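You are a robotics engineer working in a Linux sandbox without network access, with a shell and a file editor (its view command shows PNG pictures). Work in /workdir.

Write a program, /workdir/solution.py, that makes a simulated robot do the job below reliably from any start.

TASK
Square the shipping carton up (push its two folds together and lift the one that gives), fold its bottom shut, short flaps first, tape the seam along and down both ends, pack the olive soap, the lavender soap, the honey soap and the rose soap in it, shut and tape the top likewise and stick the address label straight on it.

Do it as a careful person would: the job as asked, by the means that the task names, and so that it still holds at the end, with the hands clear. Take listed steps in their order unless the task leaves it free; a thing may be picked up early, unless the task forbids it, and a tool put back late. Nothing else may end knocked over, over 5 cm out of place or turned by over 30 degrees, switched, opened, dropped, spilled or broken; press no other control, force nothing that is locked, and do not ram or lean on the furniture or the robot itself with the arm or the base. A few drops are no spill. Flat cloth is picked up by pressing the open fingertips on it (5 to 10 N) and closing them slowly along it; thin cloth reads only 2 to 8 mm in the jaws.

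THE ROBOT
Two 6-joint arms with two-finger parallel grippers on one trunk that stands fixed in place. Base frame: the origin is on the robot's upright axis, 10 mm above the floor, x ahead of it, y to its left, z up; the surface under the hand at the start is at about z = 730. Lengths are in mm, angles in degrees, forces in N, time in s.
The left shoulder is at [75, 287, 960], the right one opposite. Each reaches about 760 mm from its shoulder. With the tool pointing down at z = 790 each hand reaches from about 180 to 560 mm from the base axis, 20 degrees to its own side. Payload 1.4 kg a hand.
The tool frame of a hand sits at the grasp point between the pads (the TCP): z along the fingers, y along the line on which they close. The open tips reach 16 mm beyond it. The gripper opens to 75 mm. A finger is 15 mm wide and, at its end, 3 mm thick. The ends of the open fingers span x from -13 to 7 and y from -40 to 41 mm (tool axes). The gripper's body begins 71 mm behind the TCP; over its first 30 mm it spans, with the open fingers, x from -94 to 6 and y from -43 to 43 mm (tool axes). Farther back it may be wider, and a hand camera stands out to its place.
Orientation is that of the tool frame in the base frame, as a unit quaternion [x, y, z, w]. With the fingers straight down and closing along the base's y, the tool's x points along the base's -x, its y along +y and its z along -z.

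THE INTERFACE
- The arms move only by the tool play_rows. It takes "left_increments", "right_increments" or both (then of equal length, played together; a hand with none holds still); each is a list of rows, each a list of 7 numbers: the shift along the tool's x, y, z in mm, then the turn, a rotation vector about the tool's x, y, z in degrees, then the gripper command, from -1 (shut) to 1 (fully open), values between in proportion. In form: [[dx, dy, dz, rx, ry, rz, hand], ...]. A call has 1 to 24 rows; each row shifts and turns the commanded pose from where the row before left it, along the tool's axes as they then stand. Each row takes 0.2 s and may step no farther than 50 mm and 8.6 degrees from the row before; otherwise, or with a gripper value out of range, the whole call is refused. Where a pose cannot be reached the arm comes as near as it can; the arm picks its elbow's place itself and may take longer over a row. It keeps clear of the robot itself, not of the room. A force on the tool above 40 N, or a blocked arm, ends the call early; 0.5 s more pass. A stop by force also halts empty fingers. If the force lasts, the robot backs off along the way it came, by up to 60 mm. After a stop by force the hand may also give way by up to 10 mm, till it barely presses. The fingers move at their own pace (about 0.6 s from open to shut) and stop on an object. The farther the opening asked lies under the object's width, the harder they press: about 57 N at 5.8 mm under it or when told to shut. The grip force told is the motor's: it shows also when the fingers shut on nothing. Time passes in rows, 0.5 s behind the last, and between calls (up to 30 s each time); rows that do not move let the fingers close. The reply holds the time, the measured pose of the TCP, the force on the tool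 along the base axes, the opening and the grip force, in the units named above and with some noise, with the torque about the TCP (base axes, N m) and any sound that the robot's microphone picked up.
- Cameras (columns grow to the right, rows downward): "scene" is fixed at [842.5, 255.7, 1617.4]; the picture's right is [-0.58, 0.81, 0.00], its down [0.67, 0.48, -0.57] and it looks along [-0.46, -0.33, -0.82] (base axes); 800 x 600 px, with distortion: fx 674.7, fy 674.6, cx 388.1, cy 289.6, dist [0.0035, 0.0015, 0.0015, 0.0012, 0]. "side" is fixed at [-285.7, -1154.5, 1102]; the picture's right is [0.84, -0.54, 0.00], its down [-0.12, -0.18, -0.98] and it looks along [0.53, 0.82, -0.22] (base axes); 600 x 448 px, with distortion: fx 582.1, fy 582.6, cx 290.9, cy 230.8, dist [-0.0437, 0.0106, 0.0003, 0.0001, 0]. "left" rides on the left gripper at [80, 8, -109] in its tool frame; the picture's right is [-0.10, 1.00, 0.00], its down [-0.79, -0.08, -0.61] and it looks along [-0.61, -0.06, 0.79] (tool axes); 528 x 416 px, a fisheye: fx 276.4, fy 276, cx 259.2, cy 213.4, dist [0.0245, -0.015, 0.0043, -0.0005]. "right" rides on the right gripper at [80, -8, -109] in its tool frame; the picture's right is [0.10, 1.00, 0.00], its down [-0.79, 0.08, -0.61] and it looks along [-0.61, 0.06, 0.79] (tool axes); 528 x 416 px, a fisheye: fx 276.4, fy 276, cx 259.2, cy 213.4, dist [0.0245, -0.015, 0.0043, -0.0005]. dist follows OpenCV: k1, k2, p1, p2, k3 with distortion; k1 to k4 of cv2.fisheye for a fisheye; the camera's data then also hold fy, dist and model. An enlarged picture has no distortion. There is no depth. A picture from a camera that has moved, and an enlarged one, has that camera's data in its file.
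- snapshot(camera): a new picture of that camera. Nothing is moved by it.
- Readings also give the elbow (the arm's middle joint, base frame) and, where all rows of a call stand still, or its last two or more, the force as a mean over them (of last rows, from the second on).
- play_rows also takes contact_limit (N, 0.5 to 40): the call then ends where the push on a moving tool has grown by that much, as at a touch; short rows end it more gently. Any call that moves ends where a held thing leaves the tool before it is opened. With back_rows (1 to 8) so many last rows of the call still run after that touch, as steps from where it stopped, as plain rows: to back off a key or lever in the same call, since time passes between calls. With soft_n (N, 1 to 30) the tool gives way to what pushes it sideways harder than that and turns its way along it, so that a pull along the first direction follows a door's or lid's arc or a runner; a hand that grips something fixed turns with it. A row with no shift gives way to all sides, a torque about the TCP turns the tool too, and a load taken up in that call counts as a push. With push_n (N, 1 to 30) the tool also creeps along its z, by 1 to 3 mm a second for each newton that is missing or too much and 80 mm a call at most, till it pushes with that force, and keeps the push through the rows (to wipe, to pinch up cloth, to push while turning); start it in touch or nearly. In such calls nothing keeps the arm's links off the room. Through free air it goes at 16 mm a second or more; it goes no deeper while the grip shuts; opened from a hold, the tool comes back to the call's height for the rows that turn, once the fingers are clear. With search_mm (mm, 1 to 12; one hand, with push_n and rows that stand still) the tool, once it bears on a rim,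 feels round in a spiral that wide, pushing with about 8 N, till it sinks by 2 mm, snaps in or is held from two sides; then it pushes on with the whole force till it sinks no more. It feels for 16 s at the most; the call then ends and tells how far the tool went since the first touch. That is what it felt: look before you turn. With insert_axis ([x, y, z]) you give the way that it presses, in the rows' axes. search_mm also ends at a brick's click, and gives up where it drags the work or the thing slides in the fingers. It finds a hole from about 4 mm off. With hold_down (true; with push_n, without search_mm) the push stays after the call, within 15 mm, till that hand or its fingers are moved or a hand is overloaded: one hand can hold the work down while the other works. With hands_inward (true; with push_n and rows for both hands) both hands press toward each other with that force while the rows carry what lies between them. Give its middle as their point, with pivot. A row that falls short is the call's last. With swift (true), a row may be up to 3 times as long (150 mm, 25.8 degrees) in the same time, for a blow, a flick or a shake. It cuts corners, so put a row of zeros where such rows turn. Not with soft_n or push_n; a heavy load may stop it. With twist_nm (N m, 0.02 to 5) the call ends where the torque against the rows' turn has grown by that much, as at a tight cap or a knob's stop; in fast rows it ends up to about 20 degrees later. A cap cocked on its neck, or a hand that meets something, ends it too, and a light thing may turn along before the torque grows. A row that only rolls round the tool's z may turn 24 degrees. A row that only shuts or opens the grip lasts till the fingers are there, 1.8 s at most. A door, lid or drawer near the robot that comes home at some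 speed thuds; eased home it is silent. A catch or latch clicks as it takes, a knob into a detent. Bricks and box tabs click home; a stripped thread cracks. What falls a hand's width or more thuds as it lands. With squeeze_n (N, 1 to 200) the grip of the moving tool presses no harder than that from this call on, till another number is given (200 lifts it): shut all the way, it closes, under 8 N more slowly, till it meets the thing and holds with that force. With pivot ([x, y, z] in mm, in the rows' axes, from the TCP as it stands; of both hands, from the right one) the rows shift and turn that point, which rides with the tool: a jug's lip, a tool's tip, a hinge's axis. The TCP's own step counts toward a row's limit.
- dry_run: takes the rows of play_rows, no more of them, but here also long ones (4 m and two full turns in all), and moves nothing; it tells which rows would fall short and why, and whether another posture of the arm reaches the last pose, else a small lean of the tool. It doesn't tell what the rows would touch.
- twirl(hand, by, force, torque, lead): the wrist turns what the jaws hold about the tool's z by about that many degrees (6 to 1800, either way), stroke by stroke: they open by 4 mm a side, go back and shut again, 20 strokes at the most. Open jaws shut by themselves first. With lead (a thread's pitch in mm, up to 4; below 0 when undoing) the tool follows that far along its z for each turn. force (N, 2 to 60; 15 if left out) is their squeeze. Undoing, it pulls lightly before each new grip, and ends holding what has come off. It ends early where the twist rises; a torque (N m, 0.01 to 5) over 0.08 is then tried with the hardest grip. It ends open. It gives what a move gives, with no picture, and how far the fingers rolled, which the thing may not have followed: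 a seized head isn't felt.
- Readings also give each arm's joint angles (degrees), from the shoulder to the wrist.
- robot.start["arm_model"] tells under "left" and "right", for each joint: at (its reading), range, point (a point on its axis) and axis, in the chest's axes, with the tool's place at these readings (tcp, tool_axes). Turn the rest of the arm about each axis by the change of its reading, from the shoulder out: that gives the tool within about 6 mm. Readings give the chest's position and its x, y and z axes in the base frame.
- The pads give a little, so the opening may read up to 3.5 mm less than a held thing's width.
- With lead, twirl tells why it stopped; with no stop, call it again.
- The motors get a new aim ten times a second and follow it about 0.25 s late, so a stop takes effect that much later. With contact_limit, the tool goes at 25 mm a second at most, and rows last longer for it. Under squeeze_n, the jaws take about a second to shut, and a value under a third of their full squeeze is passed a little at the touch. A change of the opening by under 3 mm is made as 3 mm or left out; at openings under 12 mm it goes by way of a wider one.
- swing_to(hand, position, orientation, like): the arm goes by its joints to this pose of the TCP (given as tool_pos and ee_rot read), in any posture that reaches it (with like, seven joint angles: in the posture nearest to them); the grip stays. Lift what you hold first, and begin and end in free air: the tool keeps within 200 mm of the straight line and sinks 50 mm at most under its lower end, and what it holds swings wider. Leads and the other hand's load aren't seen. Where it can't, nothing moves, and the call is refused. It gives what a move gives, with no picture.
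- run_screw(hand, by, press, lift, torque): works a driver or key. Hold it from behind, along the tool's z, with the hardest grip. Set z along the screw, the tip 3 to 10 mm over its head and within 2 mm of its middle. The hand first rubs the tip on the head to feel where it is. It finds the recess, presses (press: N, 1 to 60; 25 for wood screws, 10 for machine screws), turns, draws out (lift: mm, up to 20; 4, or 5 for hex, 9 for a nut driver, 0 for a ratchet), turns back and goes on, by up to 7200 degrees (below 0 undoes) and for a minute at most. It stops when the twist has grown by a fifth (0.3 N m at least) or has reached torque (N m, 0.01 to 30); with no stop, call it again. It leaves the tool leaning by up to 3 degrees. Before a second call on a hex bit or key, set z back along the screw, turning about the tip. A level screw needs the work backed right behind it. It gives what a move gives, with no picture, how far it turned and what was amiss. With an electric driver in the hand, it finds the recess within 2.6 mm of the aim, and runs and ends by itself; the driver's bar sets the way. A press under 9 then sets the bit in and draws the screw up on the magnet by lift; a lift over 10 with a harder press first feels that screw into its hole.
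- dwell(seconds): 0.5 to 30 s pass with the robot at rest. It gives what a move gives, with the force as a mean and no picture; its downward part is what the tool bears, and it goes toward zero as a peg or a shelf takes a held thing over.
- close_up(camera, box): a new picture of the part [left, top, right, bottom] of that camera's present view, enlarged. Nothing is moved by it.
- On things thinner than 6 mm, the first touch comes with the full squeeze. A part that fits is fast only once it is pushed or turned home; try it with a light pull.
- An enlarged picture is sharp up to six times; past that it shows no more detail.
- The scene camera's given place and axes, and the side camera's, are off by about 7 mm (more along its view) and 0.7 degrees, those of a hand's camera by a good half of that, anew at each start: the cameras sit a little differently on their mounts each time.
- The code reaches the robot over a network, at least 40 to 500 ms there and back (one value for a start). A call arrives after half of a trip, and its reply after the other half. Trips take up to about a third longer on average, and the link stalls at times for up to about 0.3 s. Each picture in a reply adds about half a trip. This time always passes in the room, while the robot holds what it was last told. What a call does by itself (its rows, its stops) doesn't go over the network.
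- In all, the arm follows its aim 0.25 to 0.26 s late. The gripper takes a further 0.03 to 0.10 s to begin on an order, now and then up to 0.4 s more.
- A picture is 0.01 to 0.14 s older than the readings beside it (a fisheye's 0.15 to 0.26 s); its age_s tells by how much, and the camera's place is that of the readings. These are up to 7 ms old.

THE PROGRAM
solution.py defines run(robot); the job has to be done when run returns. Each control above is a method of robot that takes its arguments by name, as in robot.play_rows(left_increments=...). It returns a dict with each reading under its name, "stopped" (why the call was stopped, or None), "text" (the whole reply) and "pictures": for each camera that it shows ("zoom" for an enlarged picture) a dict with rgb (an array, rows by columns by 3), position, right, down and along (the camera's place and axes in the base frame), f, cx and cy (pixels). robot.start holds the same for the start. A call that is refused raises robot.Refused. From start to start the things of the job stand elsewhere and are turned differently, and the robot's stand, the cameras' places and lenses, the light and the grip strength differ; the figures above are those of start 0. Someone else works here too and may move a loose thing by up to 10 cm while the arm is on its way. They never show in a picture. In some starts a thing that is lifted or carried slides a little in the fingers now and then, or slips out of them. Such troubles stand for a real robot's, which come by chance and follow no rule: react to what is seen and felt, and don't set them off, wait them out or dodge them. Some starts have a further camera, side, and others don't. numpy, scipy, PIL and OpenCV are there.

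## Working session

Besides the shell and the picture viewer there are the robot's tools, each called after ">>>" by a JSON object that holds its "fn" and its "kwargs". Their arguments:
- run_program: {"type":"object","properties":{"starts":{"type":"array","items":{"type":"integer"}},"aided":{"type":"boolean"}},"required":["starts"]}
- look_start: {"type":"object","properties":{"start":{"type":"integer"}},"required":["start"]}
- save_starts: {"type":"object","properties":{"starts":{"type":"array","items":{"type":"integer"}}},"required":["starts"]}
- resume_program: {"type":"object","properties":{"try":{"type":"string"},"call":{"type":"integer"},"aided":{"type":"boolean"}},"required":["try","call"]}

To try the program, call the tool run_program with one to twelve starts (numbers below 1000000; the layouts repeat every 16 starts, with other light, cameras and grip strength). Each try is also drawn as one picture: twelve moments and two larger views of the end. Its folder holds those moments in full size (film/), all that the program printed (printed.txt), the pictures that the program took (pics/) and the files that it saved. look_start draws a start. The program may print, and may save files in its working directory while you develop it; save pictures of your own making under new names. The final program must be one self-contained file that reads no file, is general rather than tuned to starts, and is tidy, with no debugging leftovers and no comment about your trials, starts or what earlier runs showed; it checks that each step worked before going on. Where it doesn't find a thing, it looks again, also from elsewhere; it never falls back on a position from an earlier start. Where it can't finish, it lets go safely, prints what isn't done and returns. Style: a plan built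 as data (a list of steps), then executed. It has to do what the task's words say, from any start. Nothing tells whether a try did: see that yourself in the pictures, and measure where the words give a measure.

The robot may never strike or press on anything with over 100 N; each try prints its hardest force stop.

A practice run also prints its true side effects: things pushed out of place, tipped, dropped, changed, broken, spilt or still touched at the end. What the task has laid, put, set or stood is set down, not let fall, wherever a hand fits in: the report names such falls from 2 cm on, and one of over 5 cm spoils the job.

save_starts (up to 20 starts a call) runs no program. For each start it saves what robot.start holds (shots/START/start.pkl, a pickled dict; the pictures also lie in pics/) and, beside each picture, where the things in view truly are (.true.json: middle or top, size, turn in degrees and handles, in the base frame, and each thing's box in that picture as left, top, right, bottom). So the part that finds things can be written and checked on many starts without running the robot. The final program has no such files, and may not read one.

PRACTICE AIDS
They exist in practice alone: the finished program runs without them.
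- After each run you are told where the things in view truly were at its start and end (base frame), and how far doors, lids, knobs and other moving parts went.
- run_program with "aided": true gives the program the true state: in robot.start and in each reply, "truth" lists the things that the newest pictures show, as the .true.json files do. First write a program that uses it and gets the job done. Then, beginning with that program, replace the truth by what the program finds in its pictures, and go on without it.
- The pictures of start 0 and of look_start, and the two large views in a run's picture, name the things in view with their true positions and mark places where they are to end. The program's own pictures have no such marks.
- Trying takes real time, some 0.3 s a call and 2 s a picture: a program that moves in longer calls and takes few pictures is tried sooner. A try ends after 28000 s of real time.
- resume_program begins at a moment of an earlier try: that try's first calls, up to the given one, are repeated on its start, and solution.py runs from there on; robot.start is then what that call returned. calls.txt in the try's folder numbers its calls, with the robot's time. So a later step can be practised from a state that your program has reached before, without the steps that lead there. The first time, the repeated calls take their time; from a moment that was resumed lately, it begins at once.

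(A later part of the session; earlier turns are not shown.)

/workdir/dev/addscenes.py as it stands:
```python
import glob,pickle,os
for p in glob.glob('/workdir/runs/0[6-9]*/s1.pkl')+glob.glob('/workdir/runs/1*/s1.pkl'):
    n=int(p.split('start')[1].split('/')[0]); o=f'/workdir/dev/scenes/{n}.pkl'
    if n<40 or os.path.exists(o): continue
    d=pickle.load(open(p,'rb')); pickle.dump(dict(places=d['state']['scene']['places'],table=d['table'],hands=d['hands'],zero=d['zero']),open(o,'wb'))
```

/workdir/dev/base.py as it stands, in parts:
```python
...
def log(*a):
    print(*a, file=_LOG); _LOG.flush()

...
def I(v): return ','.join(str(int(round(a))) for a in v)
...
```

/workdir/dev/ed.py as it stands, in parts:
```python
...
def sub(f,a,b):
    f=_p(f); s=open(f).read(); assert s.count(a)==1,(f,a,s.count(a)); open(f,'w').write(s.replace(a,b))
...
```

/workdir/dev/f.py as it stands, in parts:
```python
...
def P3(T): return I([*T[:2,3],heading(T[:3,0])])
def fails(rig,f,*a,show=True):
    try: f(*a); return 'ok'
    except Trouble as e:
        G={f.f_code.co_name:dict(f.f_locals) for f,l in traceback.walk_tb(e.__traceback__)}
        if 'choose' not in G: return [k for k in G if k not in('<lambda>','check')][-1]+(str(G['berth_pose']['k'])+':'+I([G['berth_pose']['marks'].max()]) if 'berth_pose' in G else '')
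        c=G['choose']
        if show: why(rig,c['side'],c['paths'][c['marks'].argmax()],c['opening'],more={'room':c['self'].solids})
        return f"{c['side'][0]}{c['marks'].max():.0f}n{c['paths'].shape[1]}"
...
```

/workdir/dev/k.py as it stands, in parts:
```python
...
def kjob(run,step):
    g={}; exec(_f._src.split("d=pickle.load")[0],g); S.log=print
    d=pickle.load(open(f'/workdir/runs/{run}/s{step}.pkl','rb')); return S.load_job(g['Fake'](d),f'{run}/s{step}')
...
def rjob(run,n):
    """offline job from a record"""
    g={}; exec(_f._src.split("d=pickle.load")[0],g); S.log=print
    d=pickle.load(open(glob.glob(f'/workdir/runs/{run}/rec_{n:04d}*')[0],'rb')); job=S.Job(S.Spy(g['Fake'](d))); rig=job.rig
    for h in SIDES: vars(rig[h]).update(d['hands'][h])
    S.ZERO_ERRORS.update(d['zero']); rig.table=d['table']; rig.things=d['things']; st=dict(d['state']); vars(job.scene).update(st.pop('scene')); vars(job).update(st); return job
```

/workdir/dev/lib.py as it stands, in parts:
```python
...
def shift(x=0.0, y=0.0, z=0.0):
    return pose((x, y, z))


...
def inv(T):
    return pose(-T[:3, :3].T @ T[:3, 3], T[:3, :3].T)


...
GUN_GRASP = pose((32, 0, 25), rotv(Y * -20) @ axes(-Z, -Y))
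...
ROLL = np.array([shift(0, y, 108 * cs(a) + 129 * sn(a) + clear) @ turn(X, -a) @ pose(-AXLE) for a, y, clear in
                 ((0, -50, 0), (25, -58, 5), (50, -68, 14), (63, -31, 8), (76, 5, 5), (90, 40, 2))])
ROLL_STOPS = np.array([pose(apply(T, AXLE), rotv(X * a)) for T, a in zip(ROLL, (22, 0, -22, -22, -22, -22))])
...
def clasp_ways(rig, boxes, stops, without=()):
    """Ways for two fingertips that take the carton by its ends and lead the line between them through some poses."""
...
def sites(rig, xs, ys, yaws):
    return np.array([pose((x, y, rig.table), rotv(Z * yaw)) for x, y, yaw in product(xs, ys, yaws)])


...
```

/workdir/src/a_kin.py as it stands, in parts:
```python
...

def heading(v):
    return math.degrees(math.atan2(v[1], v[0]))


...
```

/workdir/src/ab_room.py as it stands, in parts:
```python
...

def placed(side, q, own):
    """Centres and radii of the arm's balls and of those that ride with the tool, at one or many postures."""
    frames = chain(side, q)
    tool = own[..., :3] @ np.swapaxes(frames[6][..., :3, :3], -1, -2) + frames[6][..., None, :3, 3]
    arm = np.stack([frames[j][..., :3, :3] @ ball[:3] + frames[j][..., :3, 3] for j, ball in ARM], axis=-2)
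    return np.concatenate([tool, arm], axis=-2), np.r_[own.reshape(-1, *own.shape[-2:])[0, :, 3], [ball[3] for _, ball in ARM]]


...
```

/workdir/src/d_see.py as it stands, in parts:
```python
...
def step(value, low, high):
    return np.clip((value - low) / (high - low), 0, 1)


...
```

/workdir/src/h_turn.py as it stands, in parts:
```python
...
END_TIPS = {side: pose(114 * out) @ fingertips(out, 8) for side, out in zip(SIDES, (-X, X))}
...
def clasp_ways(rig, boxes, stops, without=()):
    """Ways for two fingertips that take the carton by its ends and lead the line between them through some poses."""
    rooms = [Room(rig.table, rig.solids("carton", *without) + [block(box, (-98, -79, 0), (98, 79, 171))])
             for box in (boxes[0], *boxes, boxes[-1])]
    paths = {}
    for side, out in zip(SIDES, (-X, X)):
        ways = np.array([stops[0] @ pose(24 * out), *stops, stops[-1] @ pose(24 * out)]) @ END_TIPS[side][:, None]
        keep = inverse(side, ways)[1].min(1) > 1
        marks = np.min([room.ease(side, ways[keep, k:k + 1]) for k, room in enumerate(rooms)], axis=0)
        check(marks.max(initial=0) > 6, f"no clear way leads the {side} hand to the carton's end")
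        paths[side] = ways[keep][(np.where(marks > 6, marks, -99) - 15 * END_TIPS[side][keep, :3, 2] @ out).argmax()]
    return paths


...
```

```bash
cd /workdir; cat src/k_site.py src/z_plan.py
```

```text
# ---------------------------------------------------------------- where to work

WOBBLES = ((0, 0, 0), (7, 7, 3), (-7, -7, 3), (7, -7, -3), (-7, 7, -3))


def sites(rig, xs, ys, yaws):
    return np.array([pose((x, y, rig.table), rotv(Z * yaw)) for x, y, yaw in product(xs, ys, yaws)])


def yaws_of(poses):
    return np.degrees(np.arctan2(poses[:, 1, 0], poses[:, 0, 0]))


def space(rig, poses, body):
    """How far a body stays from the things that are not to be moved."""
    return distance(carried(poses, body), rig.solids("carton", *SOAPS)).min(-1)


def wanting(value, least, plenty):
    """A penalty that is nothing where there is plenty, and huge under the least."""
    return 6 * step(value, plenty, least) + 100 * (value < least) + np.maximum(0, least - value)


def first_workable(poses, dislike, rehearse, what):
    """The least disliked pose at and round which a rehearsal goes through; those near one that fails are tried later."""
    best = (0, None)
    for _ in range(30):
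        k, passed = dislike.argmin(), 0
        with suppress(Trouble):
            for wobble in WOBBLES:
                rehearse(slid(poses[k], wobble))
                passed += 1
        best = max(best, (passed * (1 if dislike[k] < 100 else 0.1), k), key=lambda tried: tried[0])
        if passed == len(WOBBLES):
            break
        away = np.linalg.norm((poses - poses[k])[:, :2] * (100, 100, 0, 1), axis=(1, 2))
        dislike = dislike + 1000 * (away < 1) + 2 * step(away, 60, 0)
    check(best[0], f"there is no room to {what}")
    log('  site', what.split()[0], I(poses[best[1]][:2, 3]), round(heading(poses[best[1]][:3, 0])), 'd', round(dislike[best[1]] % 1000), *[best[0]] * (best[0] < 5))
    return poses[best[1]]


def work_site(job):
    rig = job.rig
    boxes = sites(rig, range(400, 521, 10), range(-300, 41, 20), range(-64, -45, 3))
    taping = np.minimum(*(stroke_marks(rig, boxes @ shift(0, 0, rim + 4), SOAPS) for rim in (RIM_BOTTOM_UP, RIM_UPRIGHT)))
    dislike = (wanting(space(rig, boxes, BOX_BODY), 18, 50) + wanting(taping, 1, 18)
               + wanting(job.scene.inland(carried(boxes, BOX_BODY)).min(1), -15, 25)
               + np.abs(yaws_of(boxes) + 53) / 3 + np.linalg.norm(boxes[:, :2, 3] - (425, -150), axis=1) / 30)

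    def rehearse(box):
        clasp_ways(rig, *shove_way(box, box), SOAPS)
        for rim in (RIM_BOTTOM_UP, RIM_UPRIGHT):
            wedge_way(rig, box, rim, SOAPS)
            brace_way(rig, box @ shift(0, 0, rim + 4), GUN_GRASP, SOAPS)
        for rim, k in product((RIM_BOTTOM_UP, RIM_UPRIGHT), range(4)):
            ramp_way(rig, box, rim, k, SOAPS)

    return first_workable(boxes, dislike, rehearse, "shut the carton")


def turning_site(job):
    rig, work = job.rig, job.sites["work"]
    boxes = sites(rig, range(350, 501, 15), range(-290, 81, 25), (-94, -86, -78, -70, -62))
    dislike = (wanting(space(rig, boxes, ROLL_ROOM), 18, 45) + wanting(job.scene.inland(carried(boxes, BOX_BODY)).min(1), -15, 15)
               + np.abs(yaws_of(boxes) + 82) / 6 + np.linalg.norm((boxes - work)[:, :2, 3], axis=1) / 30)

    def rehearse(box):
        rehearse_turn(job, box, SOAPS)
        clasp_ways(rig, *shove_way(work, box), SOAPS)

    return first_workable(boxes, dislike, rehearse, "turn the carton over")


def packing_site(job):
    rig, work, rolled = job.rig, job.sites["work"], job.sites["turn"] @ ROLLED
    boxes = sites(rig, range(320, 481, 15), range(-140, 101, 20), range(-146, -113, 8))
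    reach = inverse("left", boxes[:, None, None] @ PACK_POSES[:2, np.abs(PACKINGS[:, 1]) == 12])[1].max(2).min(1)
    across = np.array([wrap(heading(box[:3, 3] - ARM_BASE["left"]) - heading(box[:3, 1])) for box in boxes])
    ways = np.array([[blend(box, end, s) for end in (work, rolled) for s in (0.25, 0.5, 0.75)] for box in boxes])
    dislike = (wanting(space(rig, boxes, BOX_BODY), 15, 45) + wanting(space(rig, ways, BOX_BODY).min(1), 5, 25)
               + wanting(job.scene.inland(carried(boxes, BOX_BODY)).min(1), -60, 10) + wanting(reach, 2, 15)
               + wanting(-np.abs(across), -14, -5) + np.linalg.norm((boxes - work)[:, :2, 3], axis=1) / 40)

    def rehearse(box):
        for k in range(4):
            berth_pose(rig, box, k, 4)
        for start, end in ((rolled, box), (box, work)):
            pinch_way(job, tow_stops(start, end), RIM_UPRIGHT, without=SOAPS)

    return first_workable(boxes, dislike, rehearse, "pack the carton")


def squaring_site(job):
    rig, flat = job.rig, job.lying
    poses = np.concatenate([[flat], sites(rig, range(320, 501, 15), range(-280, 81, 20), range(-104, -63, 8))])
    room = Room(rig.table, rig.solids("carton", *SOAPS))
    marks = [(room.ease(side, (poses[:, None, None] @ ways[:, judged]).reshape(len(poses) * len(ways), -1, 4, 4), opening)
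              .reshape(len(poses), -1) - leaning_dislike(ways)).max(1)
             for side, ways, judged, opening in (("left", HOLD_WAYS, [0, 2], 0), ("right", LIFT_WAYS, [0, 2, 10, 13, 17], 75))]
    rising = apply(shift(-110) @ turn(Y, -140), lattice((0, -121, 0), (150, 121, 0), 30))
    dislike = (wanting(np.minimum(space(rig, poses, FLAT_BODY), space(rig, poses, rising)), 12, 40)
               + wanting(job.scene.inland(carried(poses, TUBE_BODY)).min(1), -10, 15) + 2 * wanting(np.min(marks, axis=0), 3, 20)
               + np.abs(yaws_of(poses) + 88) / 8 + np.linalg.norm((poses - flat)[:, :2, 3], axis=1) / 80)
    dislike += 2 * wanting(carried(poses, [(0, -121, 0)])[:, 0, 0], 262, 300) + wanting(-poses[:, 1, 3] + job.scene["label"][1, 3], -80, 100)
    ways = np.array([[dragged(flat, T, s) for s in (0.35, 0.7)] for T in poses])
    dislike += 15 * step(space(rig, ways, FLAT_BODY[::2]).min(1), 15, -15)
    dislike[0] -= 4

    def rehearse(lying):
        room.choose("left", lying @ HOLD_WAYS, "the fold")
        room.choose("right", lying @ LIFT_WAYS, "the fold", 75)
        stand_way(job, lying, TUBE_HALF, SOAPS)

    return first_workable(poses, dislike, rehearse, "square the carton")


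def choose_sites(job):
    job.sites["work"] = work_site(job)
    job.sites["turn"] = turning_site(job)
    job.sites["pack"] = packing_site(job)
    job.sites["square"] = squaring_site(job)


def make_room(job):
    """Move the soaps that lie where the carton or the hands have to go, or out of the left hand's reach."""
    scene, work, turning, square = job.scene, job.sites["work"], job.sites["turn"], job.sites["square"]
    zones = [block(blend(work, turning, s), (-134, -99, 0), (134, 99, 50)) for s in (0, 0.5)]
    zones += [block(turning, (-140, -120, 0), (140, 130, 50)), block(job.sites["pack"], (-160, -110, 0), (160, 110, 50))]
    if job.box is None:
        zones += [block(square, (-170, -55, 0), (320, 55, 50)), block(square, (-132, -135, 0), (132, 150, 50))]
        zones += [block(dragged(job.lying, square, s), (-111 - 18 * s, -121 - 18 * s, 0), (261 + 18 * s, 121 + 18 * s, 50))
                  for s in (0.33, 0.67, 1)]
    slack = 0
    for _ in range(12):
        handy = {name: [within_reach(job, side, name) for side in SIDES] for name in SOAPS}
        amiss = [name for name in SOAPS if not handy[name][0] or distance(apply(scene[name], SOAP_OUTLINE), zones).min() < -slack]
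        if not amiss:
            return
        name = max(amiss, key=lambda name: (any(handy[name]), not handy[name][0]))
        job.see(name)
        if not within_reach(job, "left", name):
            fetch_soap(job, name, soap_grasp(-30))
            continue
        spots = free_spots(job, name, zones, slack)
        crowding = (np.linalg.norm(spots[:, None, :2, 3] - spots[:, :2, 3], axis=-1) < 100).sum(1) / max(len(spots), 1)
        way = shift_way(job, name, spots, np.minimum(distance(spots[:, :3, 3], zones), 110) / 15 - np.linspace(0, 3, len(spots))
                        + np.clip(left_marks(job, name, spots, PACK_GRASP), 0, 15) - 8 * (len(amiss) - 1) * crowding)
        if way:
            shift_soap(job, name, *way)
        else:
            slack += 8
    raise Trouble("a soap is still in the way")


def look_round(job):
    """Calibrate the arms on the table's things, and find them all."""
    rig, scene = job.rig, job.scene
    views, disagreement = survey(rig)
    check(disagreement < 0.6, "the pictures of the table do not agree")
    record(job, 'survey', views)
    find_all(job, views)


def find_all(job, views):
    rig, scene = job.rig, job.scene
    for view in views:
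        note_robot(view, rig[view.side].mount @ rig[view.side].mount_error)
    scene.find_table(views)
    missing = [name for name in KINDS if name not in scene.places and not scene.find(name, views)]
    if missing:
        views += [job.watch(SIDES, [(450, y, rig.table)], 66, 420) for y in (250, 0, -250, -500)]
    for name in missing:
        check(scene.find(name, views), f"the {name} is not to be seen")
    alike = ("honey", "olive")
    for name, place in zip(alike, sorted((scene[name] for name in alike), key=lambda place: soap_hue(views, place))):
        scene.note(name, place)
    job.note_tube(scene["carton"], 2)


# ---------------------------------------------------------------- the plan

def shutting(end):
    return [(f"fold the first short {end} flap", fold_short, 0), (f"fold the second short {end} flap", fold_short, 2),
            (f"fold the long {end} flaps", fold_long), (f"tape the {end}", tape)]


PLAN = [
    ("find the things", look_round),
    ("choose where to work", choose_sites),
    ("move the soaps out of the way", make_room),
    ("look at the flat carton", Job.see_carton),
    ("slide the flat carton within reach", drag_flat),
    ("square the carton up", square_up),
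    ("stand the carton bottom up", stand_up),
    ("bring the carton before the hands", tow_box, "work"),
    *shutting("bottom"),
    ("roll the carton onto its side", roll_box),
    ("stand the carton on its bottom", right_box),
    ("bring the carton near the soaps", tow_box, "pack"),
    *[(f"pack soap {count} of 4", pack, count) for count in (1, 2, 3, 4)],
    ("bring the carton back before the hands", tow_box, "work"),
    *shutting("top"),
    ("put the tape gun back", return_gun),
    ("stick the label on", stick_label),
    ("smooth the label down", smooth_label),
]
TRIES = 6


def withdraw(job, side):
    """Stop pressing or pinching, and draw a hand back from whatever it is near."""
    rig, hand = job.rig, job.rig[side]
    if hand.holds in ("gun", *SOAPS) and hand.width < 15:
        lost = hand.pose @ hand.held
        job.scene.note(hand.holds, pose((*lost[:2, 3], rig.table), rotv(Z * heading(lost[:3, 0]))))
        hand.release()
    rig.ease_off(side)
    if not hand.holds and hand.opening < hand.width - 1:
        rig.grip({side: min(hand.width + 25, 75)})
    if Room(rig.table, rig.solids()).clearance(side, inverse(side, hand.pose)[0], hand.width, hand.load) < 20:
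        rig.move({side: [shift(0, 0, up) @ hand.goal @ shift(0, 0, -30) for up in (10, 70)]}, speed=60)


def put_down(job, side):
    if job.rig[side].holds == "gun":
        put_gun_down(job)
    elif job.rig[side].holds in SOAPS:
        put_soap_back(job, side)


def let_go(job):
    """Leave everything standing by itself, with both hands up and away."""
    sides = sorted(SIDES, key=lambda side: bool(job.rig[side].holds))
    for do, side in [(withdraw, side) for side in sides] + [(do, side) for side in sides for do in (put_down, Job.free)]:
        with suppress(Trouble, job.rig.robot.Refused):
            do(job, side)


def carry_out(job, what, do, *arguments):
    """Try a step until it has worked, looking afresh after each mishap; tells whether it has."""
    for job.attempt in range(TRIES):
        try:
            if job.attempt and job.lying is not None:
                job.see_carton(worked=[0, 1, 2, 3] * (job.rim != RIM_SIDE))
            do(job, *arguments)
            return True
        except Exception as mishap:
            print(f"Could not {what}: {mishap}")
            DEV_MISHAP(job, mishap)
            let_go(job)
    return False


def run(robot):
    job = Job(robot)
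    for k, planned in enumerate(PLAN):
        if not carry_out(job, *planned):
            print("Not done:", "; ".join(what for what, *_ in PLAN[k:]))
            return
    let_go(job)
    print("The carton is packed, taped and labelled.")
```

```bash
cd /workdir; grep -n "fingertips(" src/*.py; cat dev/exp_t.py; cat dev/fakes.sh; cat dev/k.py; cat dev/f.py; ls runs | tail -20; cat runs/076_start64/log.txt | tail -50
```

```text
src/ab_room.py:42:def fingertips(normal, slope=15):
src/eb_square.py:8:ON_TOP = fingertips(Z, 25)
src/h_turn.py:5:END_TIPS = {side: pose(114 * out) @ fingertips(out, 8) for side, out in zip(SIDES, (-X, X))}
_clasp=clasp
def clasp(job, boxes, stops):
    if len(stops)<4: return _clasp(job,boxes,stops)
    rig=job.rig; spy=rig.robot
    W=[(-.36,.1),(0,0),(.3,0),(.65,.1),(0,.3),(0,.6),(.35,.35),(-.3,.35),(.6,.4),(.35,.65),(-.3,.6),(.8,.2)]
    for i,w in enumerate(W):
        DEV(job,'c',(),stops[0][:3,3],600); box=box_frame(spy,rig.table); B=inv(box); along=box[:3,0]; paths={}; ns={}
        room=Room(rig.table, rig.solids("carton") + [block(box, (-98, -79, 0), (98, 79, 171))])
        for side,out in zip(SIDES,(-X,X)):
            ways=np.array([box@pose(AXLE+24*out),box@pose(AXLE),box@pose(AXLE+25*Z)])@END_TIPS[side][:,None]
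            n=-out@END_TIPS[side][:,:3,:3]; n[:,1]=abs(n[:,1]); m=room.ease(side,ways)
            k=np.where(m>6,m/200-np.linalg.norm(n[:,:2]-w,axis=1),-99).argmax(); paths[side]=ways[k]; ns[side]=n[k]
        try:
            job.approach(paths,0); rig.move({s:p[1] for s,p in paths.items()},speed=40)
            pushes = {side: (s * 9 * along, TIP) for side, s in zip(SIDES, (1, -1))}
            for k in (1,2,1):
                rig.move({side: pose(pushes[side][0]/3)@path[k] for side, path in paths.items()}, speed=50, spin=30, push=pushes)
                if k==2:
                    o=[]
                    for j in (0,1):
                        DEV(job,'c',(),stops[0][:3,3],600); o+=[n[0]+str(round(apply(B,spy.T[n]['centre'])[2]-120)) for n in ('left wall','right wall') if spy.T[n]['n']==spy.n]
                        if not j: rig.rest(2)
                    log(*[f"|{s[0]} n {I(100*ns[s])} z{apply(B@rig[s].pose,TIP)[2]:.0f} F{I(B[:3,:3]@rig[s].force)}" for s in SIDES],*o)
            rig.move({s:p[1::-1] for s,p in paths.items()},speed=50)
        except Trouble as e: log(e)
    raise SystemExit
def run(robot):
    with suppress(SystemExit): dev_run(robot,tries=1,last=13,resume=[('068_start64',12)])
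#!/bin/bash
cd /workdir; L=${1:-$(ls dev/scenes | sed 's/.pkl//' | sort -n)}; echo $L | tr ' ' '\n' | xargs -P2 -I{} sh -c "python3 dev/fake.py {} $2 2>&1 | tail -5"
"""kjob(run,step): offline job from a kept state"""
import sys; sys.path.insert(0,'/workdir/dev')
from f import *
import f as _f
def kjob(run,step):
    g={}; exec(_f._src.split("d=pickle.load")[0],g); S.log=print
    d=pickle.load(open(f'/workdir/runs/{run}/s{step}.pkl','rb')); return S.load_job(g['Fake'](d),f'{run}/s{step}')
def nearest(side,T,opening=0,n=4):
    q=inverse(side,T)[0]; own=np.vstack([FINGERS,PALM]); p,r=placed(side,q,own); d=distance(p,[BEAM])-r
    print('q',I(q),*[f"{k-len(own)}:{I(p[k])}/{r[k]:.0f}={d[k]:.0f}" for k in np.argsort(d)[:n]])
import glob
def rjob(run,n):
    """offline job from a record"""
    g={}; exec(_f._src.split("d=pickle.load")[0],g); S.log=print
    d=pickle.load(open(glob.glob(f'/workdir/runs/{run}/rec_{n:04d}*')[0],'rb')); job=S.Job(S.Spy(g['Fake'](d))); rig=job.rig
    for h in SIDES: vars(rig[h]).update(d['hands'][h])
    S.ZERO_ERRORS.update(d['zero']); rig.table=d['table']; rig.things=d['things']; st=dict(d['state']); vars(job.scene).update(st.pop('scene')); vars(job).update(st); return job
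"""job(layout) = offline job on a cached scene"""
import os,sys,pickle,time; os.environ['OFFLINE']='1'; sys.path.insert(0,'/workdir'); sys.path.insert(0,'/workdir/dev')
_src=open('/workdir/dev/fake.py').read()
def mkjob(n,last=1):
    g={}; a=sys.argv; sys.argv=['',str(n),str(last)]; exec(_src.rsplit('print(f',1)[0],g); sys.argv=a; return g['job']
from solution import *
import solution as S

def why(rig,side,P,opening=0,load=NO_LOAD,more={}):
    q,m=inverse(side,np.reshape(P,(-1,4,4))); print('  q',[I(a) for a in q[[0,-1]]],'margin',I(m))
    R={**{n:Room(0,s) for n,s in {**rig.things,'beam':[BEAM],**more}.items()},'table':Room(rig.table,[]),'arm':Room(0,[],rig.room(side).other)}
    print('  ',{n:I(c) for n,r in R.items() if (c:=r.clearance(side,q,opening,load)).min()<20})
def P3(T): return I([*T[:2,3],heading(T[:3,0])])
def fails(rig,f,*a,show=True):
    try: f(*a); return 'ok'
    except Trouble as e:
        G={f.f_code.co_name:dict(f.f_locals) for f,l in traceback.walk_tb(e.__traceback__)}
        if 'choose' not in G: return [k for k in G if k not in('<lambda>','check')][-1]+(str(G['berth_pose']['k'])+':'+I([G['berth_pose']['marks'].max()]) if 'berth_pose' in G else '')
        c=G['choose']
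        if show: why(rig,c['side'],c['paths'][c['marks'].argmax()],c['opening'],more={'room':c['self'].solids})
        return f"{c['side'][0]}{c['marks'].max():.0f}n{c['paths'].shape[1]}"
def plot(job,pts=None,path='/workdir/dev/m.png'):
    im=np.full((350,560,3),255,np.uint8); px=lambda c:(((850,600)-c[:,:2])/2.3)[:,::-1].astype(np.int32)
    for x in range(100,900,100): cv2.polylines(im,[px(np.array([[x,-900],[x,900]]))],0,(225,225,225) if x!=400 else (170,170,170))
    for y in range(-700,600,100): cv2.polylines(im,[px(np.array([[0,y],[900,y]]))],0,(225,225,225) if y else (170,170,170))
    for n,sol in {**job.rig.things,'walls':moved([block(HERE,(0,0,0),(840,-1390,1))],job.scene.corner),'b':[BEAM]}.items():
        for s in sol: cv2.polylines(im,[cv2.convexHull(px(corners(s)))],True,(0,160,0) if n in SOAP_HUES else (0,0,0))
        if n in SOAP_HUES: cv2.putText(im,n[0],tuple(int(a) for a in px(corners(s)).mean(0)),0,.4,(0,0,0))
    for p in ([] if pts is None else px(pts)): cv2.circle(im,tuple(int(a) for a in p),2,(0,0,255),-1)
    return im
068_start76
068_start77
069_start25
069_start9
070_start64
071_start64
072_start64
073_start80
073_start82
073_start84
073_start85
073_start86
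073_start89
073_start91
073_start92
073_start94
073_start95
074_start64
075_start64
076_start64
#12 [321] 562s roll the carton onto its side
[327] clasp |l 364,-68,859 e0,14,-21 6d F-3,13,1 M-4,2,-1 w0.0 |r 373,-317,857 e10,-13,-5 4d F1,-11,0 M0,-3,-11 w0.0
  [334] carton r 418,-187,-83 d -3,-7,3 a 90,90,90,90 true 90,90,90,90 sh 87/88 q 88/1
|l n -36,10,93 z138 F-13,0,-2 |r n -29,47,84 z133 F13,0,-1 l0 r0 l0 r0
|l n -37,0,93 z139 F-13,1,-1 |r n -4,44,90 z131 F13,0,-1 l4 r-1 l4 r-1
|l n 41,18,90 z139 F-11,1,-2 |r n 55,2,84 z132 F13,0,-1 l0 r0 l0 r0
|l n 57,18,80 z139 F-12,1,-2 |r n 64,10,76 z133 F14,0,-1 l0 r0 l0 r0
|l n 0,37,93 z138 F-11,0,-2 |r n 2,55,84 z133 F12,0,-2 l2 r4 l3 r4
|l n 0,62,79 z137 F-13,0,-2 |r n -3,60,80 z132 F12,1,-2 l12 r13 l12 r13
|l n 38,40,84 z143 F-11,0,-2 |r n 50,43,75 z131 F13,0,-2 l9 r6 l9 r6
|l n -28,34,90 z142 F-14,0,-1 |r n -27,53,80 z130 F14,0,-2 l23 r11 l23 r11
|l n 50,43,75 z140 F-13,0,-2 |r n 62,39,68 z134 F12,0,-1 l1 r0 l1 r0
|l n 36,62,69 z140 F-13,0,-2 |r n 34,64,68 z132 F13,0,-2 l16 r10 l16 r10
|l n -27,53,80 z134 F-11,1,-2 |r n -5,66,75 z132 F12,-1,-1 l13 r12 l13 r12
|l n 57,18,80 z143 F-11,0,-2 |r n 62,39,68 z132 F14,0,-2 l2 r0 l2 r0
```

```bash
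cd /workdir; cat src/eb_square.py | head -75; grep -n "^def step" -A4 src/d_see.py
```

```text
# ---------------------------------------------------------------- squaring the carton up

FLAT_BODY = lattice((-111, -121, 0), (261, 121, 10))
TUBE_BODY = lattice((-114, -121, 0), (114, 121, 158))
BOX_BODY = lattice((-114, -79, 0), (114, 79, 170))
ON_TOP = fingertips(Z, 25)
LIFT = ((2, 2), (10, 2), (10, 10), (16, 12), (8, 20), (4, 35), (2, 50), (2, 70), (2, 90))  # push, wall's angle
BEND = (97, 105, 115, 125, 133)
TUBE_HALF, BOX_HALF = 121, 85  # half the lying carton's depth, with its bottom open and shut


def leaning(out, tilt, across, stops, pitches):
    """Ways along some x and z of a fingertip that closes across a fold, the hand leaning away from the carton."""
    return np.array([[touching(vec(x, 0, z), rotv(X * pitch) @ axes(-out * sn(tilt) - Z * cs(tilt), way * out), (0, way * across, 16))
                      for x, z in stops] for pitch in pitches for way in (1, -1)])


def leaning_dislike(ways):
    return 20 * np.abs(ways[:, 0, 1, 2])


def lift_ways(shear):
    """The outer one of the open fingers comes down beside the fold and leads it round."""
    x, z = 120 + 150 * cs(shear), 150 * sn(shear) - 5
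    return leaning(X, 20, 39, [(x, z + 60), (x, z + 14), (x, z), (x - 3, z + 9 - 6 * sn(shear))]
                   + [(102 + 150 * cs(a), 4 + 150 * sn(a)) for a in (*(max(a, shear) for _, a in LIFT), *BEND)], (0, -8, 8))


HOLD_WAYS = leaning(-X, 28, 3, ((-135, 60), (-124, 14), (-124, 0), (-118, 1)), (0, -8, 8, 16))
LIFT_WAYS = lift_ways(2)


def tipped(angle, back, half=TUBE_HALF):
    """The lying carton on its way up onto its far end, drawn back so that it comes to stand short of where it lay."""
    return shift(0, -(half + 79 + back) * step(angle, 20, 60), 0) @ turn(X, -angle, (0, half, 0))


def stand_ways(half):
    """Ways to hook the upper long flap, pinch it and bring it up; where each leaves the carton; how much it is disliked."""
    stops = [(0, 65, 0, 36), (0, 65, 12, -12), (10, 65, 20, -12), (13, 65, 13, -12), (17, 65, 5, -12), (20, 65, 0, -12)]
    stops += [(a, 90 - a, 0, -12) for a in range(30, 91, 10)] + [(90, 0, 0, 36)]  # carton's angle, hand's tilt, the edge in its axes
    for pitch, way, place, back in product(range(-45, 46, 9), (1, -1), (0, -25, 25), (0, 35, 70)):
        path = np.array([touching(apply(tipped(a, back, half), (place, -half, 156)),
                                  axes(Y * sn(tilt) - Z * cs(tilt), way * Y) @ rotv(Y * pitch), (-8, -way * across, deep))
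                         for a, tilt, across, deep in stops])
        standing = block(shift(0, -back, 0), (-114, -79, 0), (114, 79, 2 * half))
        if (distance(apply(path[-2], PALM[:, :3]), [standing]) - PALM[:, 3]).min() > 10:
            yield path, shift(0, -back, 0), abs(pitch) / 7 + abs(place) / 8 + back / 35


STAND_WAYS = {half: [np.array(part) for part in zip(*stand_ways(half))] for half in (TUBE_HALF, BOX_HALF)}


def stand_way(job, lying, half, without=()):
    ways, ends, dislike = STAND_WAYS[half]
    overhang = -job.scene.inland(carried(lying @ ends, BOX_BODY)).min(1)
    side, k = job.either_hand(lying @ ways[:, (0, 1, 5, 9, 12, 13)], "the upper flap", 45,
                              dislike + 30 * step(overhang, -10, 40), without)
    return side, lying @ ways[k], lying @ ends[k]


def dragged(start, end, share):
    """The flat carton on its way from one pose to another, turning about its middle."""
    return blend(start @ shift(75), end @ shift(75), share) @ shift(-75)


def drag_way(rig, side, start, end, places):
    """The easiest way for a fingertip that presses on the flat carton while it goes from one pose to another."""
    presses = np.concatenate([shift(x, y, 8 + min(5, (x + 110) / 30)) @ ON_TOP[::5] for x, y in product(places, (0, -35, 35))])
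    stops = [shift(0, 0, 45) @ start] + [dragged(start, end, s) for s in np.linspace(0, 1, 5)] + [shift(0, 0, 45) @ end]
    return Room(rig.table, rig.solids("carton"), push=-6 * Z).choose(
        side, stops @ presses[:, None], "the flat carton", judged=(1, 3, 5), dislike=30 * presses[:, 2, 2] - np.abs(presses[:, 0, 3] - 75) / 40)

8:def step(value, low, high):
9-    return np.clip((value - low) / (high - low), 0, 1)
10-
11-
12-def corners(solid):
```

```bash
cd /workdir; python3 - <<'E'
import sys; sys.path.insert(0,'dev')
from ed import *
sub('src/ab_room.py','''def placed(side, q, own):''','''def slipping(tips, normal):
    """How readily shut fingertips in these poses slide on a plane, from 0 to 1. They bite only when they lean sideways."""
    own = np.abs(normal @ tips[:, :3, :3])
    return np.maximum(step(own[:, 1], 0.6, 0.25), step(own[:, 0], 0.3, 0.55))


def placed(side, q, own):''')
sub('src/d_see.py','''def step(value, low, high):
    return np.clip((value - low) / (high - low), 0, 1)


''','')
sub('src/a_kin.py','''def heading(v):''','''def step(value, low, high):
    return np.clip((value - low) / (high - low), 0, 1)


def heading(v):''')
sub('src/h_turn.py','''        paths[side] = ways[keep][(np.where(marks > 6, marks, -99) - 15 * END_TIPS[side][keep, :3, 2] @ out).argmax()]''','''        k = (np.where(marks > 6, marks, -99) - 15 * END_TIPS[side][keep, :3, 2] @ out - 40 * slipping(END_TIPS[side][keep], out)).argmax()
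        if not without: log('  tips', side[0], I(100 * out @ END_TIPS[side][keep][k, :3, :3]), round(marks[k]))
        paths[side] = ways[keep][k]''')
E
echo "def run(robot): dev_run(robot,tries=4)" > dev/exp.py; dev/mk.sh dev/exp.py; python3 dev/addscenes.py | tail -3; ls dev/scenes | wc -l; cat dev/fake.py | head -60; cat dev/stand.py | grep -n "def " 
```

```text
46
"""offline dry run of the whole PLAN on cached scenes: perfect tracking, no pictures. usage: fake.py layout [first last]"""
import os,sys,pickle,time; os.environ['OFFLINE']='1'; os.environ['OMP_NUM_THREADS']=os.environ['OPENBLAS_NUM_THREADS']='1'; os.chdir('/tmp'); sys.path.insert(0,'/workdir')
import solution as S, numpy as np
class Fake:
    class Refused(Exception): pass
    def __init__(s,d):
        s.T={h:d['hands'][h]['aim'].copy() for h in S.SIDES}; s.w={h:d['hands'][h]['width'] for h in S.SIDES}; s.t=0; s.start=s.r()
    def r(s):
        o=dict(stopped=None,text='time_s',pictures={},time_s=s.t)
        for h in S.SIDES:
            o.update({h+'_joint angles':S.joints_told(h,S.inverse(h,s.T[h])[0]),h+'_tool_pos':s.T[h][:3,3].copy(),h+'_wrist_force':[0,0,0],h+'_moment':[0,0,0],h+'_gripper_width':s.w[h]})
        return o
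    def play_rows(s,**k):
        for h in S.SIDES:
            for r in k.get(h+'_increments',[]):
                assert np.linalg.norm(r[:3])<=50 and np.linalg.norm(r[3:6])<=8.6
                s.T[h]=s.T[h]@S.pose(r[:3],S.rotv(r[3:6])); s.w[h]=round((r[6]+1)*37.5,1); n=len(k[h+'_increments'])
        s.t+=.2*n+.8; return s.r()
    def dwell(s,seconds): s.t+=seconds+.3; return s.r()
real=S.check
S.check=lambda f,m:real(f or not m.startswith(('no ','there is no','the right hand cannot')),m)
S.Job.look=lambda *a,**k:None; S.Scene.find=lambda *a:True; S.Scene.layers=lambda *a:None; S.fit_tube=lambda v,l,a,b:(a,b,1,0); S.fit_box=lambda v,l,b,r,a,s,w:(b,a,s,1,0)
S.log_carton=S.see_held_gun=S.log_roller=lambda *a:None; S.taped_share=lambda *a:1; S.Rig.feel_table=lambda *a:0
exec(open('/workdir/dev/fake_more.py').read())
out=[]; S.log=lambda *a:out.append(' '.join(map(str,a)).strip()) if str(a[0]).strip().startswith(tuple(os.environ.get('SHOW','site').split(','))) else None
d=pickle.load(open(f'/workdir/dev/scenes/{sys.argv[1]}.pkl','rb')); f=Fake(d); job=S.Job(S.Spy(f)); rig=job.rig; rig.table=d['table']; S.ZERO_ERRORS.update(d['zero'])
for h in S.SIDES: rig[h].mount=d['hands'][h]['mount']
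for n,P in d['places'].items(): job.scene.note(n,P,S.WALLS if n=='walls' else None)
job.scene.corner=d['places']['walls']; job.note_tube(job.scene['carton'],2); t0=time.time()
for k,(what,do,*args) in list(enumerate(S.PLAN))[1:int(sys.argv[2]) if sys.argv[2:] else 99]:
    try: do(job,*args)
    except S.Trouble as e:
        import traceback; job.F={f.f_code.co_name:dict(f.f_locals) for f,_ in traceback.walk_tb(e.__traceback__)}; out.append(f'FAIL #{k} {what}: {e} @'+'>'.join(x.name for x in traceback.extract_tb(e.__traceback__)[1:])); break
print(f'L{sys.argv[1]} robot {f.t:.0f}s cpu {time.time()-t0:.0f}s','|'.join(out).replace(' the carton ',' ').replace('site ','').replace('dislike ',''))
3:def state_of(job): return dict({k:v for k,v in vars(job).items() if k not in('rig','scene')},scene={k:v for k,v in vars(job.scene).items() if k!='rig'})
4:def record(job,kind,views,**more):
10:def rel(A,B): T=inv(A)@B; return I([*T[:2,3],wrap(heading(T[:3,0]),180)])
11:def log_fit(scene,name,views,near,place,shown,amiss):
14:def log_carton(job,views,state,shown,amiss,worked):
23:def log_held(job,view,values,shown,amiss):
25:def log_roller(job,top,stops):
29:def DEV(job,tag,hs=(),p=None,size=480,cam='scene'):
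34:def keep_job(job,name): keep(job.rig,name,state=state_of(job))
35:def load_job(robot,path):
37:def dev_run(robot,first=0,last=99,path=None,tries=1,resume=()):
39:        def miss(p): d=pickle.load(open(f'/workdir/runs/{p[0]}/s{p[1]}.pkl','rb')); return sum(np.linalg.norm(d['hands'][h]['read'][:3,3]-robot.start[h+'_tool_pos']) for h in SIDES)
49:def DEV_MISHAP(job,e):
51:def log_lift(job,lift,angle):
```

```bash
cd /workdir; cat > dev/t24.py <<'E'
import sys; sys.path.insert(0,'/workdir/dev')
from k import *
for run in sys.argv[1:]:
    try: job=kjob(run,12)
    except FileNotFoundError: continue
    rig=job.rig; box=job.sites['turn']; print(run,P3(box),end=' ')
    S.log=lambda *a:print(*a[1:],end='|')
    try: clasp_ways(rig,box@ROLL,box@ROLL_STOPS)
    except Trouble as e: print(e)
    print()
E
python3 dev/t24.py $(cd runs; ls -d 068_* 073_*)
```

```text
068_start64 425,-190,-86 l -10,64,-76 19|r -22,-63,-75 18|
068_start65 440,-165,-86 l -10,64,-76 19|r -5,-66,-75 19|
068_start67 395,-190,-78 l 0,62,-79 19|r -5,-79,-61 18|
068_start70 455,-165,-78 l 0,62,-79 19|r -29,60,-75 18|
068_start71 440,-165,-86 l -10,64,-76 19|r 13,-65,-75 18|
068_start72 395,-165,-78 l 0,62,-79 19|r -5,-79,-61 18|
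068_start74 425,-165,-78 l 0,62,-79 19|r -5,-79,-61 18|
068_start76 470,-165,-86 l 13,65,-75 19|r 13,-65,-75 17|
068_start77 395,-215,-78 l 0,62,-79 19|r -25,-75,-61 18|
073_start80 425,-190,-86 l -10,64,-76 19|r -5,-66,-75 18|
073_start82 485,-165,-86 l 13,65,-75 19|r -5,-79,-61 19|
073_start84 425,-190,-86 l -10,64,-76 19|r 13,-65,-75 18|
073_start85 410,-215,-86 l -10,64,-76 19|r -29,60,-75 18|
073_start92 470,-190,-86 l 13,65,-75 19|r 7,-75,-66 18|
```

```bash
cd /workdir; grep -n "site\|held\|corner" runs/073_start91/log.txt | head -12;  grep -n "site\|held\|corner" runs/073_start94/log.txt | head -12; ls runs/073_start94/rec_*held*; cat > dev/t25.py <<'E'
import sys; sys.path.insert(0,'/workdir/dev')
from k import *
for run,n in (('073_start91',240),('073_start94',int(sorted(glob.glob('/workdir/runs/073_start94/rec_*held*'))[0].split('rec_')[1][:4]))):
    try: job=rjob(run,n)
    except IndexError: job=rjob(run,n+1)
    rig=job.rig; top=job.box@shift(0,0,job.rim+4); print(run,P3(job.box),P3(job.sites['work']))
    for t,g in ((top,inv(rig['right'].held)),(top,GUN_GRASP),(job.sites['work']@shift(0,0,job.rim+4),GUN_GRASP)):
        print(fails(rig,brace_way,rig,t,g))
E
python3 dev/t25.py
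```

```text
3:  site shut 490,-120 -52 d 5
4:  site turn 440,-115 -78 d 2
5:  site pack 410,-100 -138 d 3
6:  site square 425,-100 -80 d 3
49:  [241] held 42,-21,8 q 61/0
50:TROUBLE [241] the left hand has no clear way to the carton's corner @tape>brace_way
51:  [247] held 44,-22,8 q 61/0
56:  [268] held -5,9,7 q 70/0
57:TROUBLE [268] the left hand has no clear way to the carton's corner @tape>brace_way
58:  [273] held -5,9,7 q 70/0
63:  [294] held 36,-10,9 q 63/0
64:TROUBLE [294] the left hand has no clear way to the carton's corner @tape>brace_way
3:  site shut 400,-200 -61 d 10
4:  site turn 395,-190 -86 d 1
5:  site pack 335,-140 -146 d 3
6:  site square 425,-20 -72 d 12
60:  [296] held 38,-31,6 q 58/0
61:TROUBLE [296] the left hand has no clear way to the carton's corner @tape>brace_way
62:  [302] held 36,-29,7 q 58/0
67:  [325] held 30,-25,5 q 59/0
68:TROUBLE [325] the left hand has no clear way to the carton's corner @tape>brace_way
69:  [330] held 26,-25,5 q 60/0
74:  [353] held 24,-18,4 q 60/0
75:TROUBLE [353] the left hand has no clear way to the carton's corner @tape>brace_way
runs/073_start94/rec_0296_held.pkl
runs/073_start94/rec_0302_held.pkl
runs/073_start94/rec_0325_held.pkl
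runs/073_start94/rec_0330_held.pkl
runs/073_start94/rec_0353_held.pkl
runs/073_start94/rec_0358_held.pkl
runs/073_start94/rec_0381_held.pkl
runs/073_start94/rec_0386_held.pkl
073_start91 490,-112,-60 490,-120,-52
  q ['-21,61,34,59,-50,-63', '-21,59,46,49,-50,-63'] margin 0,6
   {'carton': '34,2', 'room': '-29,-29'}
l-0n2
  q ['-21,61,34,59,-50,-63', '-21,59,46,49,-50,-63'] margin 0,6
   {'carton': '34,2', 'room': '-29,-29'}
l-0n2
ok
073_start94 405,-194,-70 400,-200,-61
  q ['-31,58,34,76,-64,76', '-31,56,47,65,-64,76'] margin 0,7
   {'carton': '20,-2', 'room': '-18,-16'}
l-0n2
  q ['-31,58,34,76,-64,76', '-31,56,47,65,-64,76'] margin 0,7
   {'carton': '20,-2', 'room': '-18,-16'}
l-0n2
ok
```

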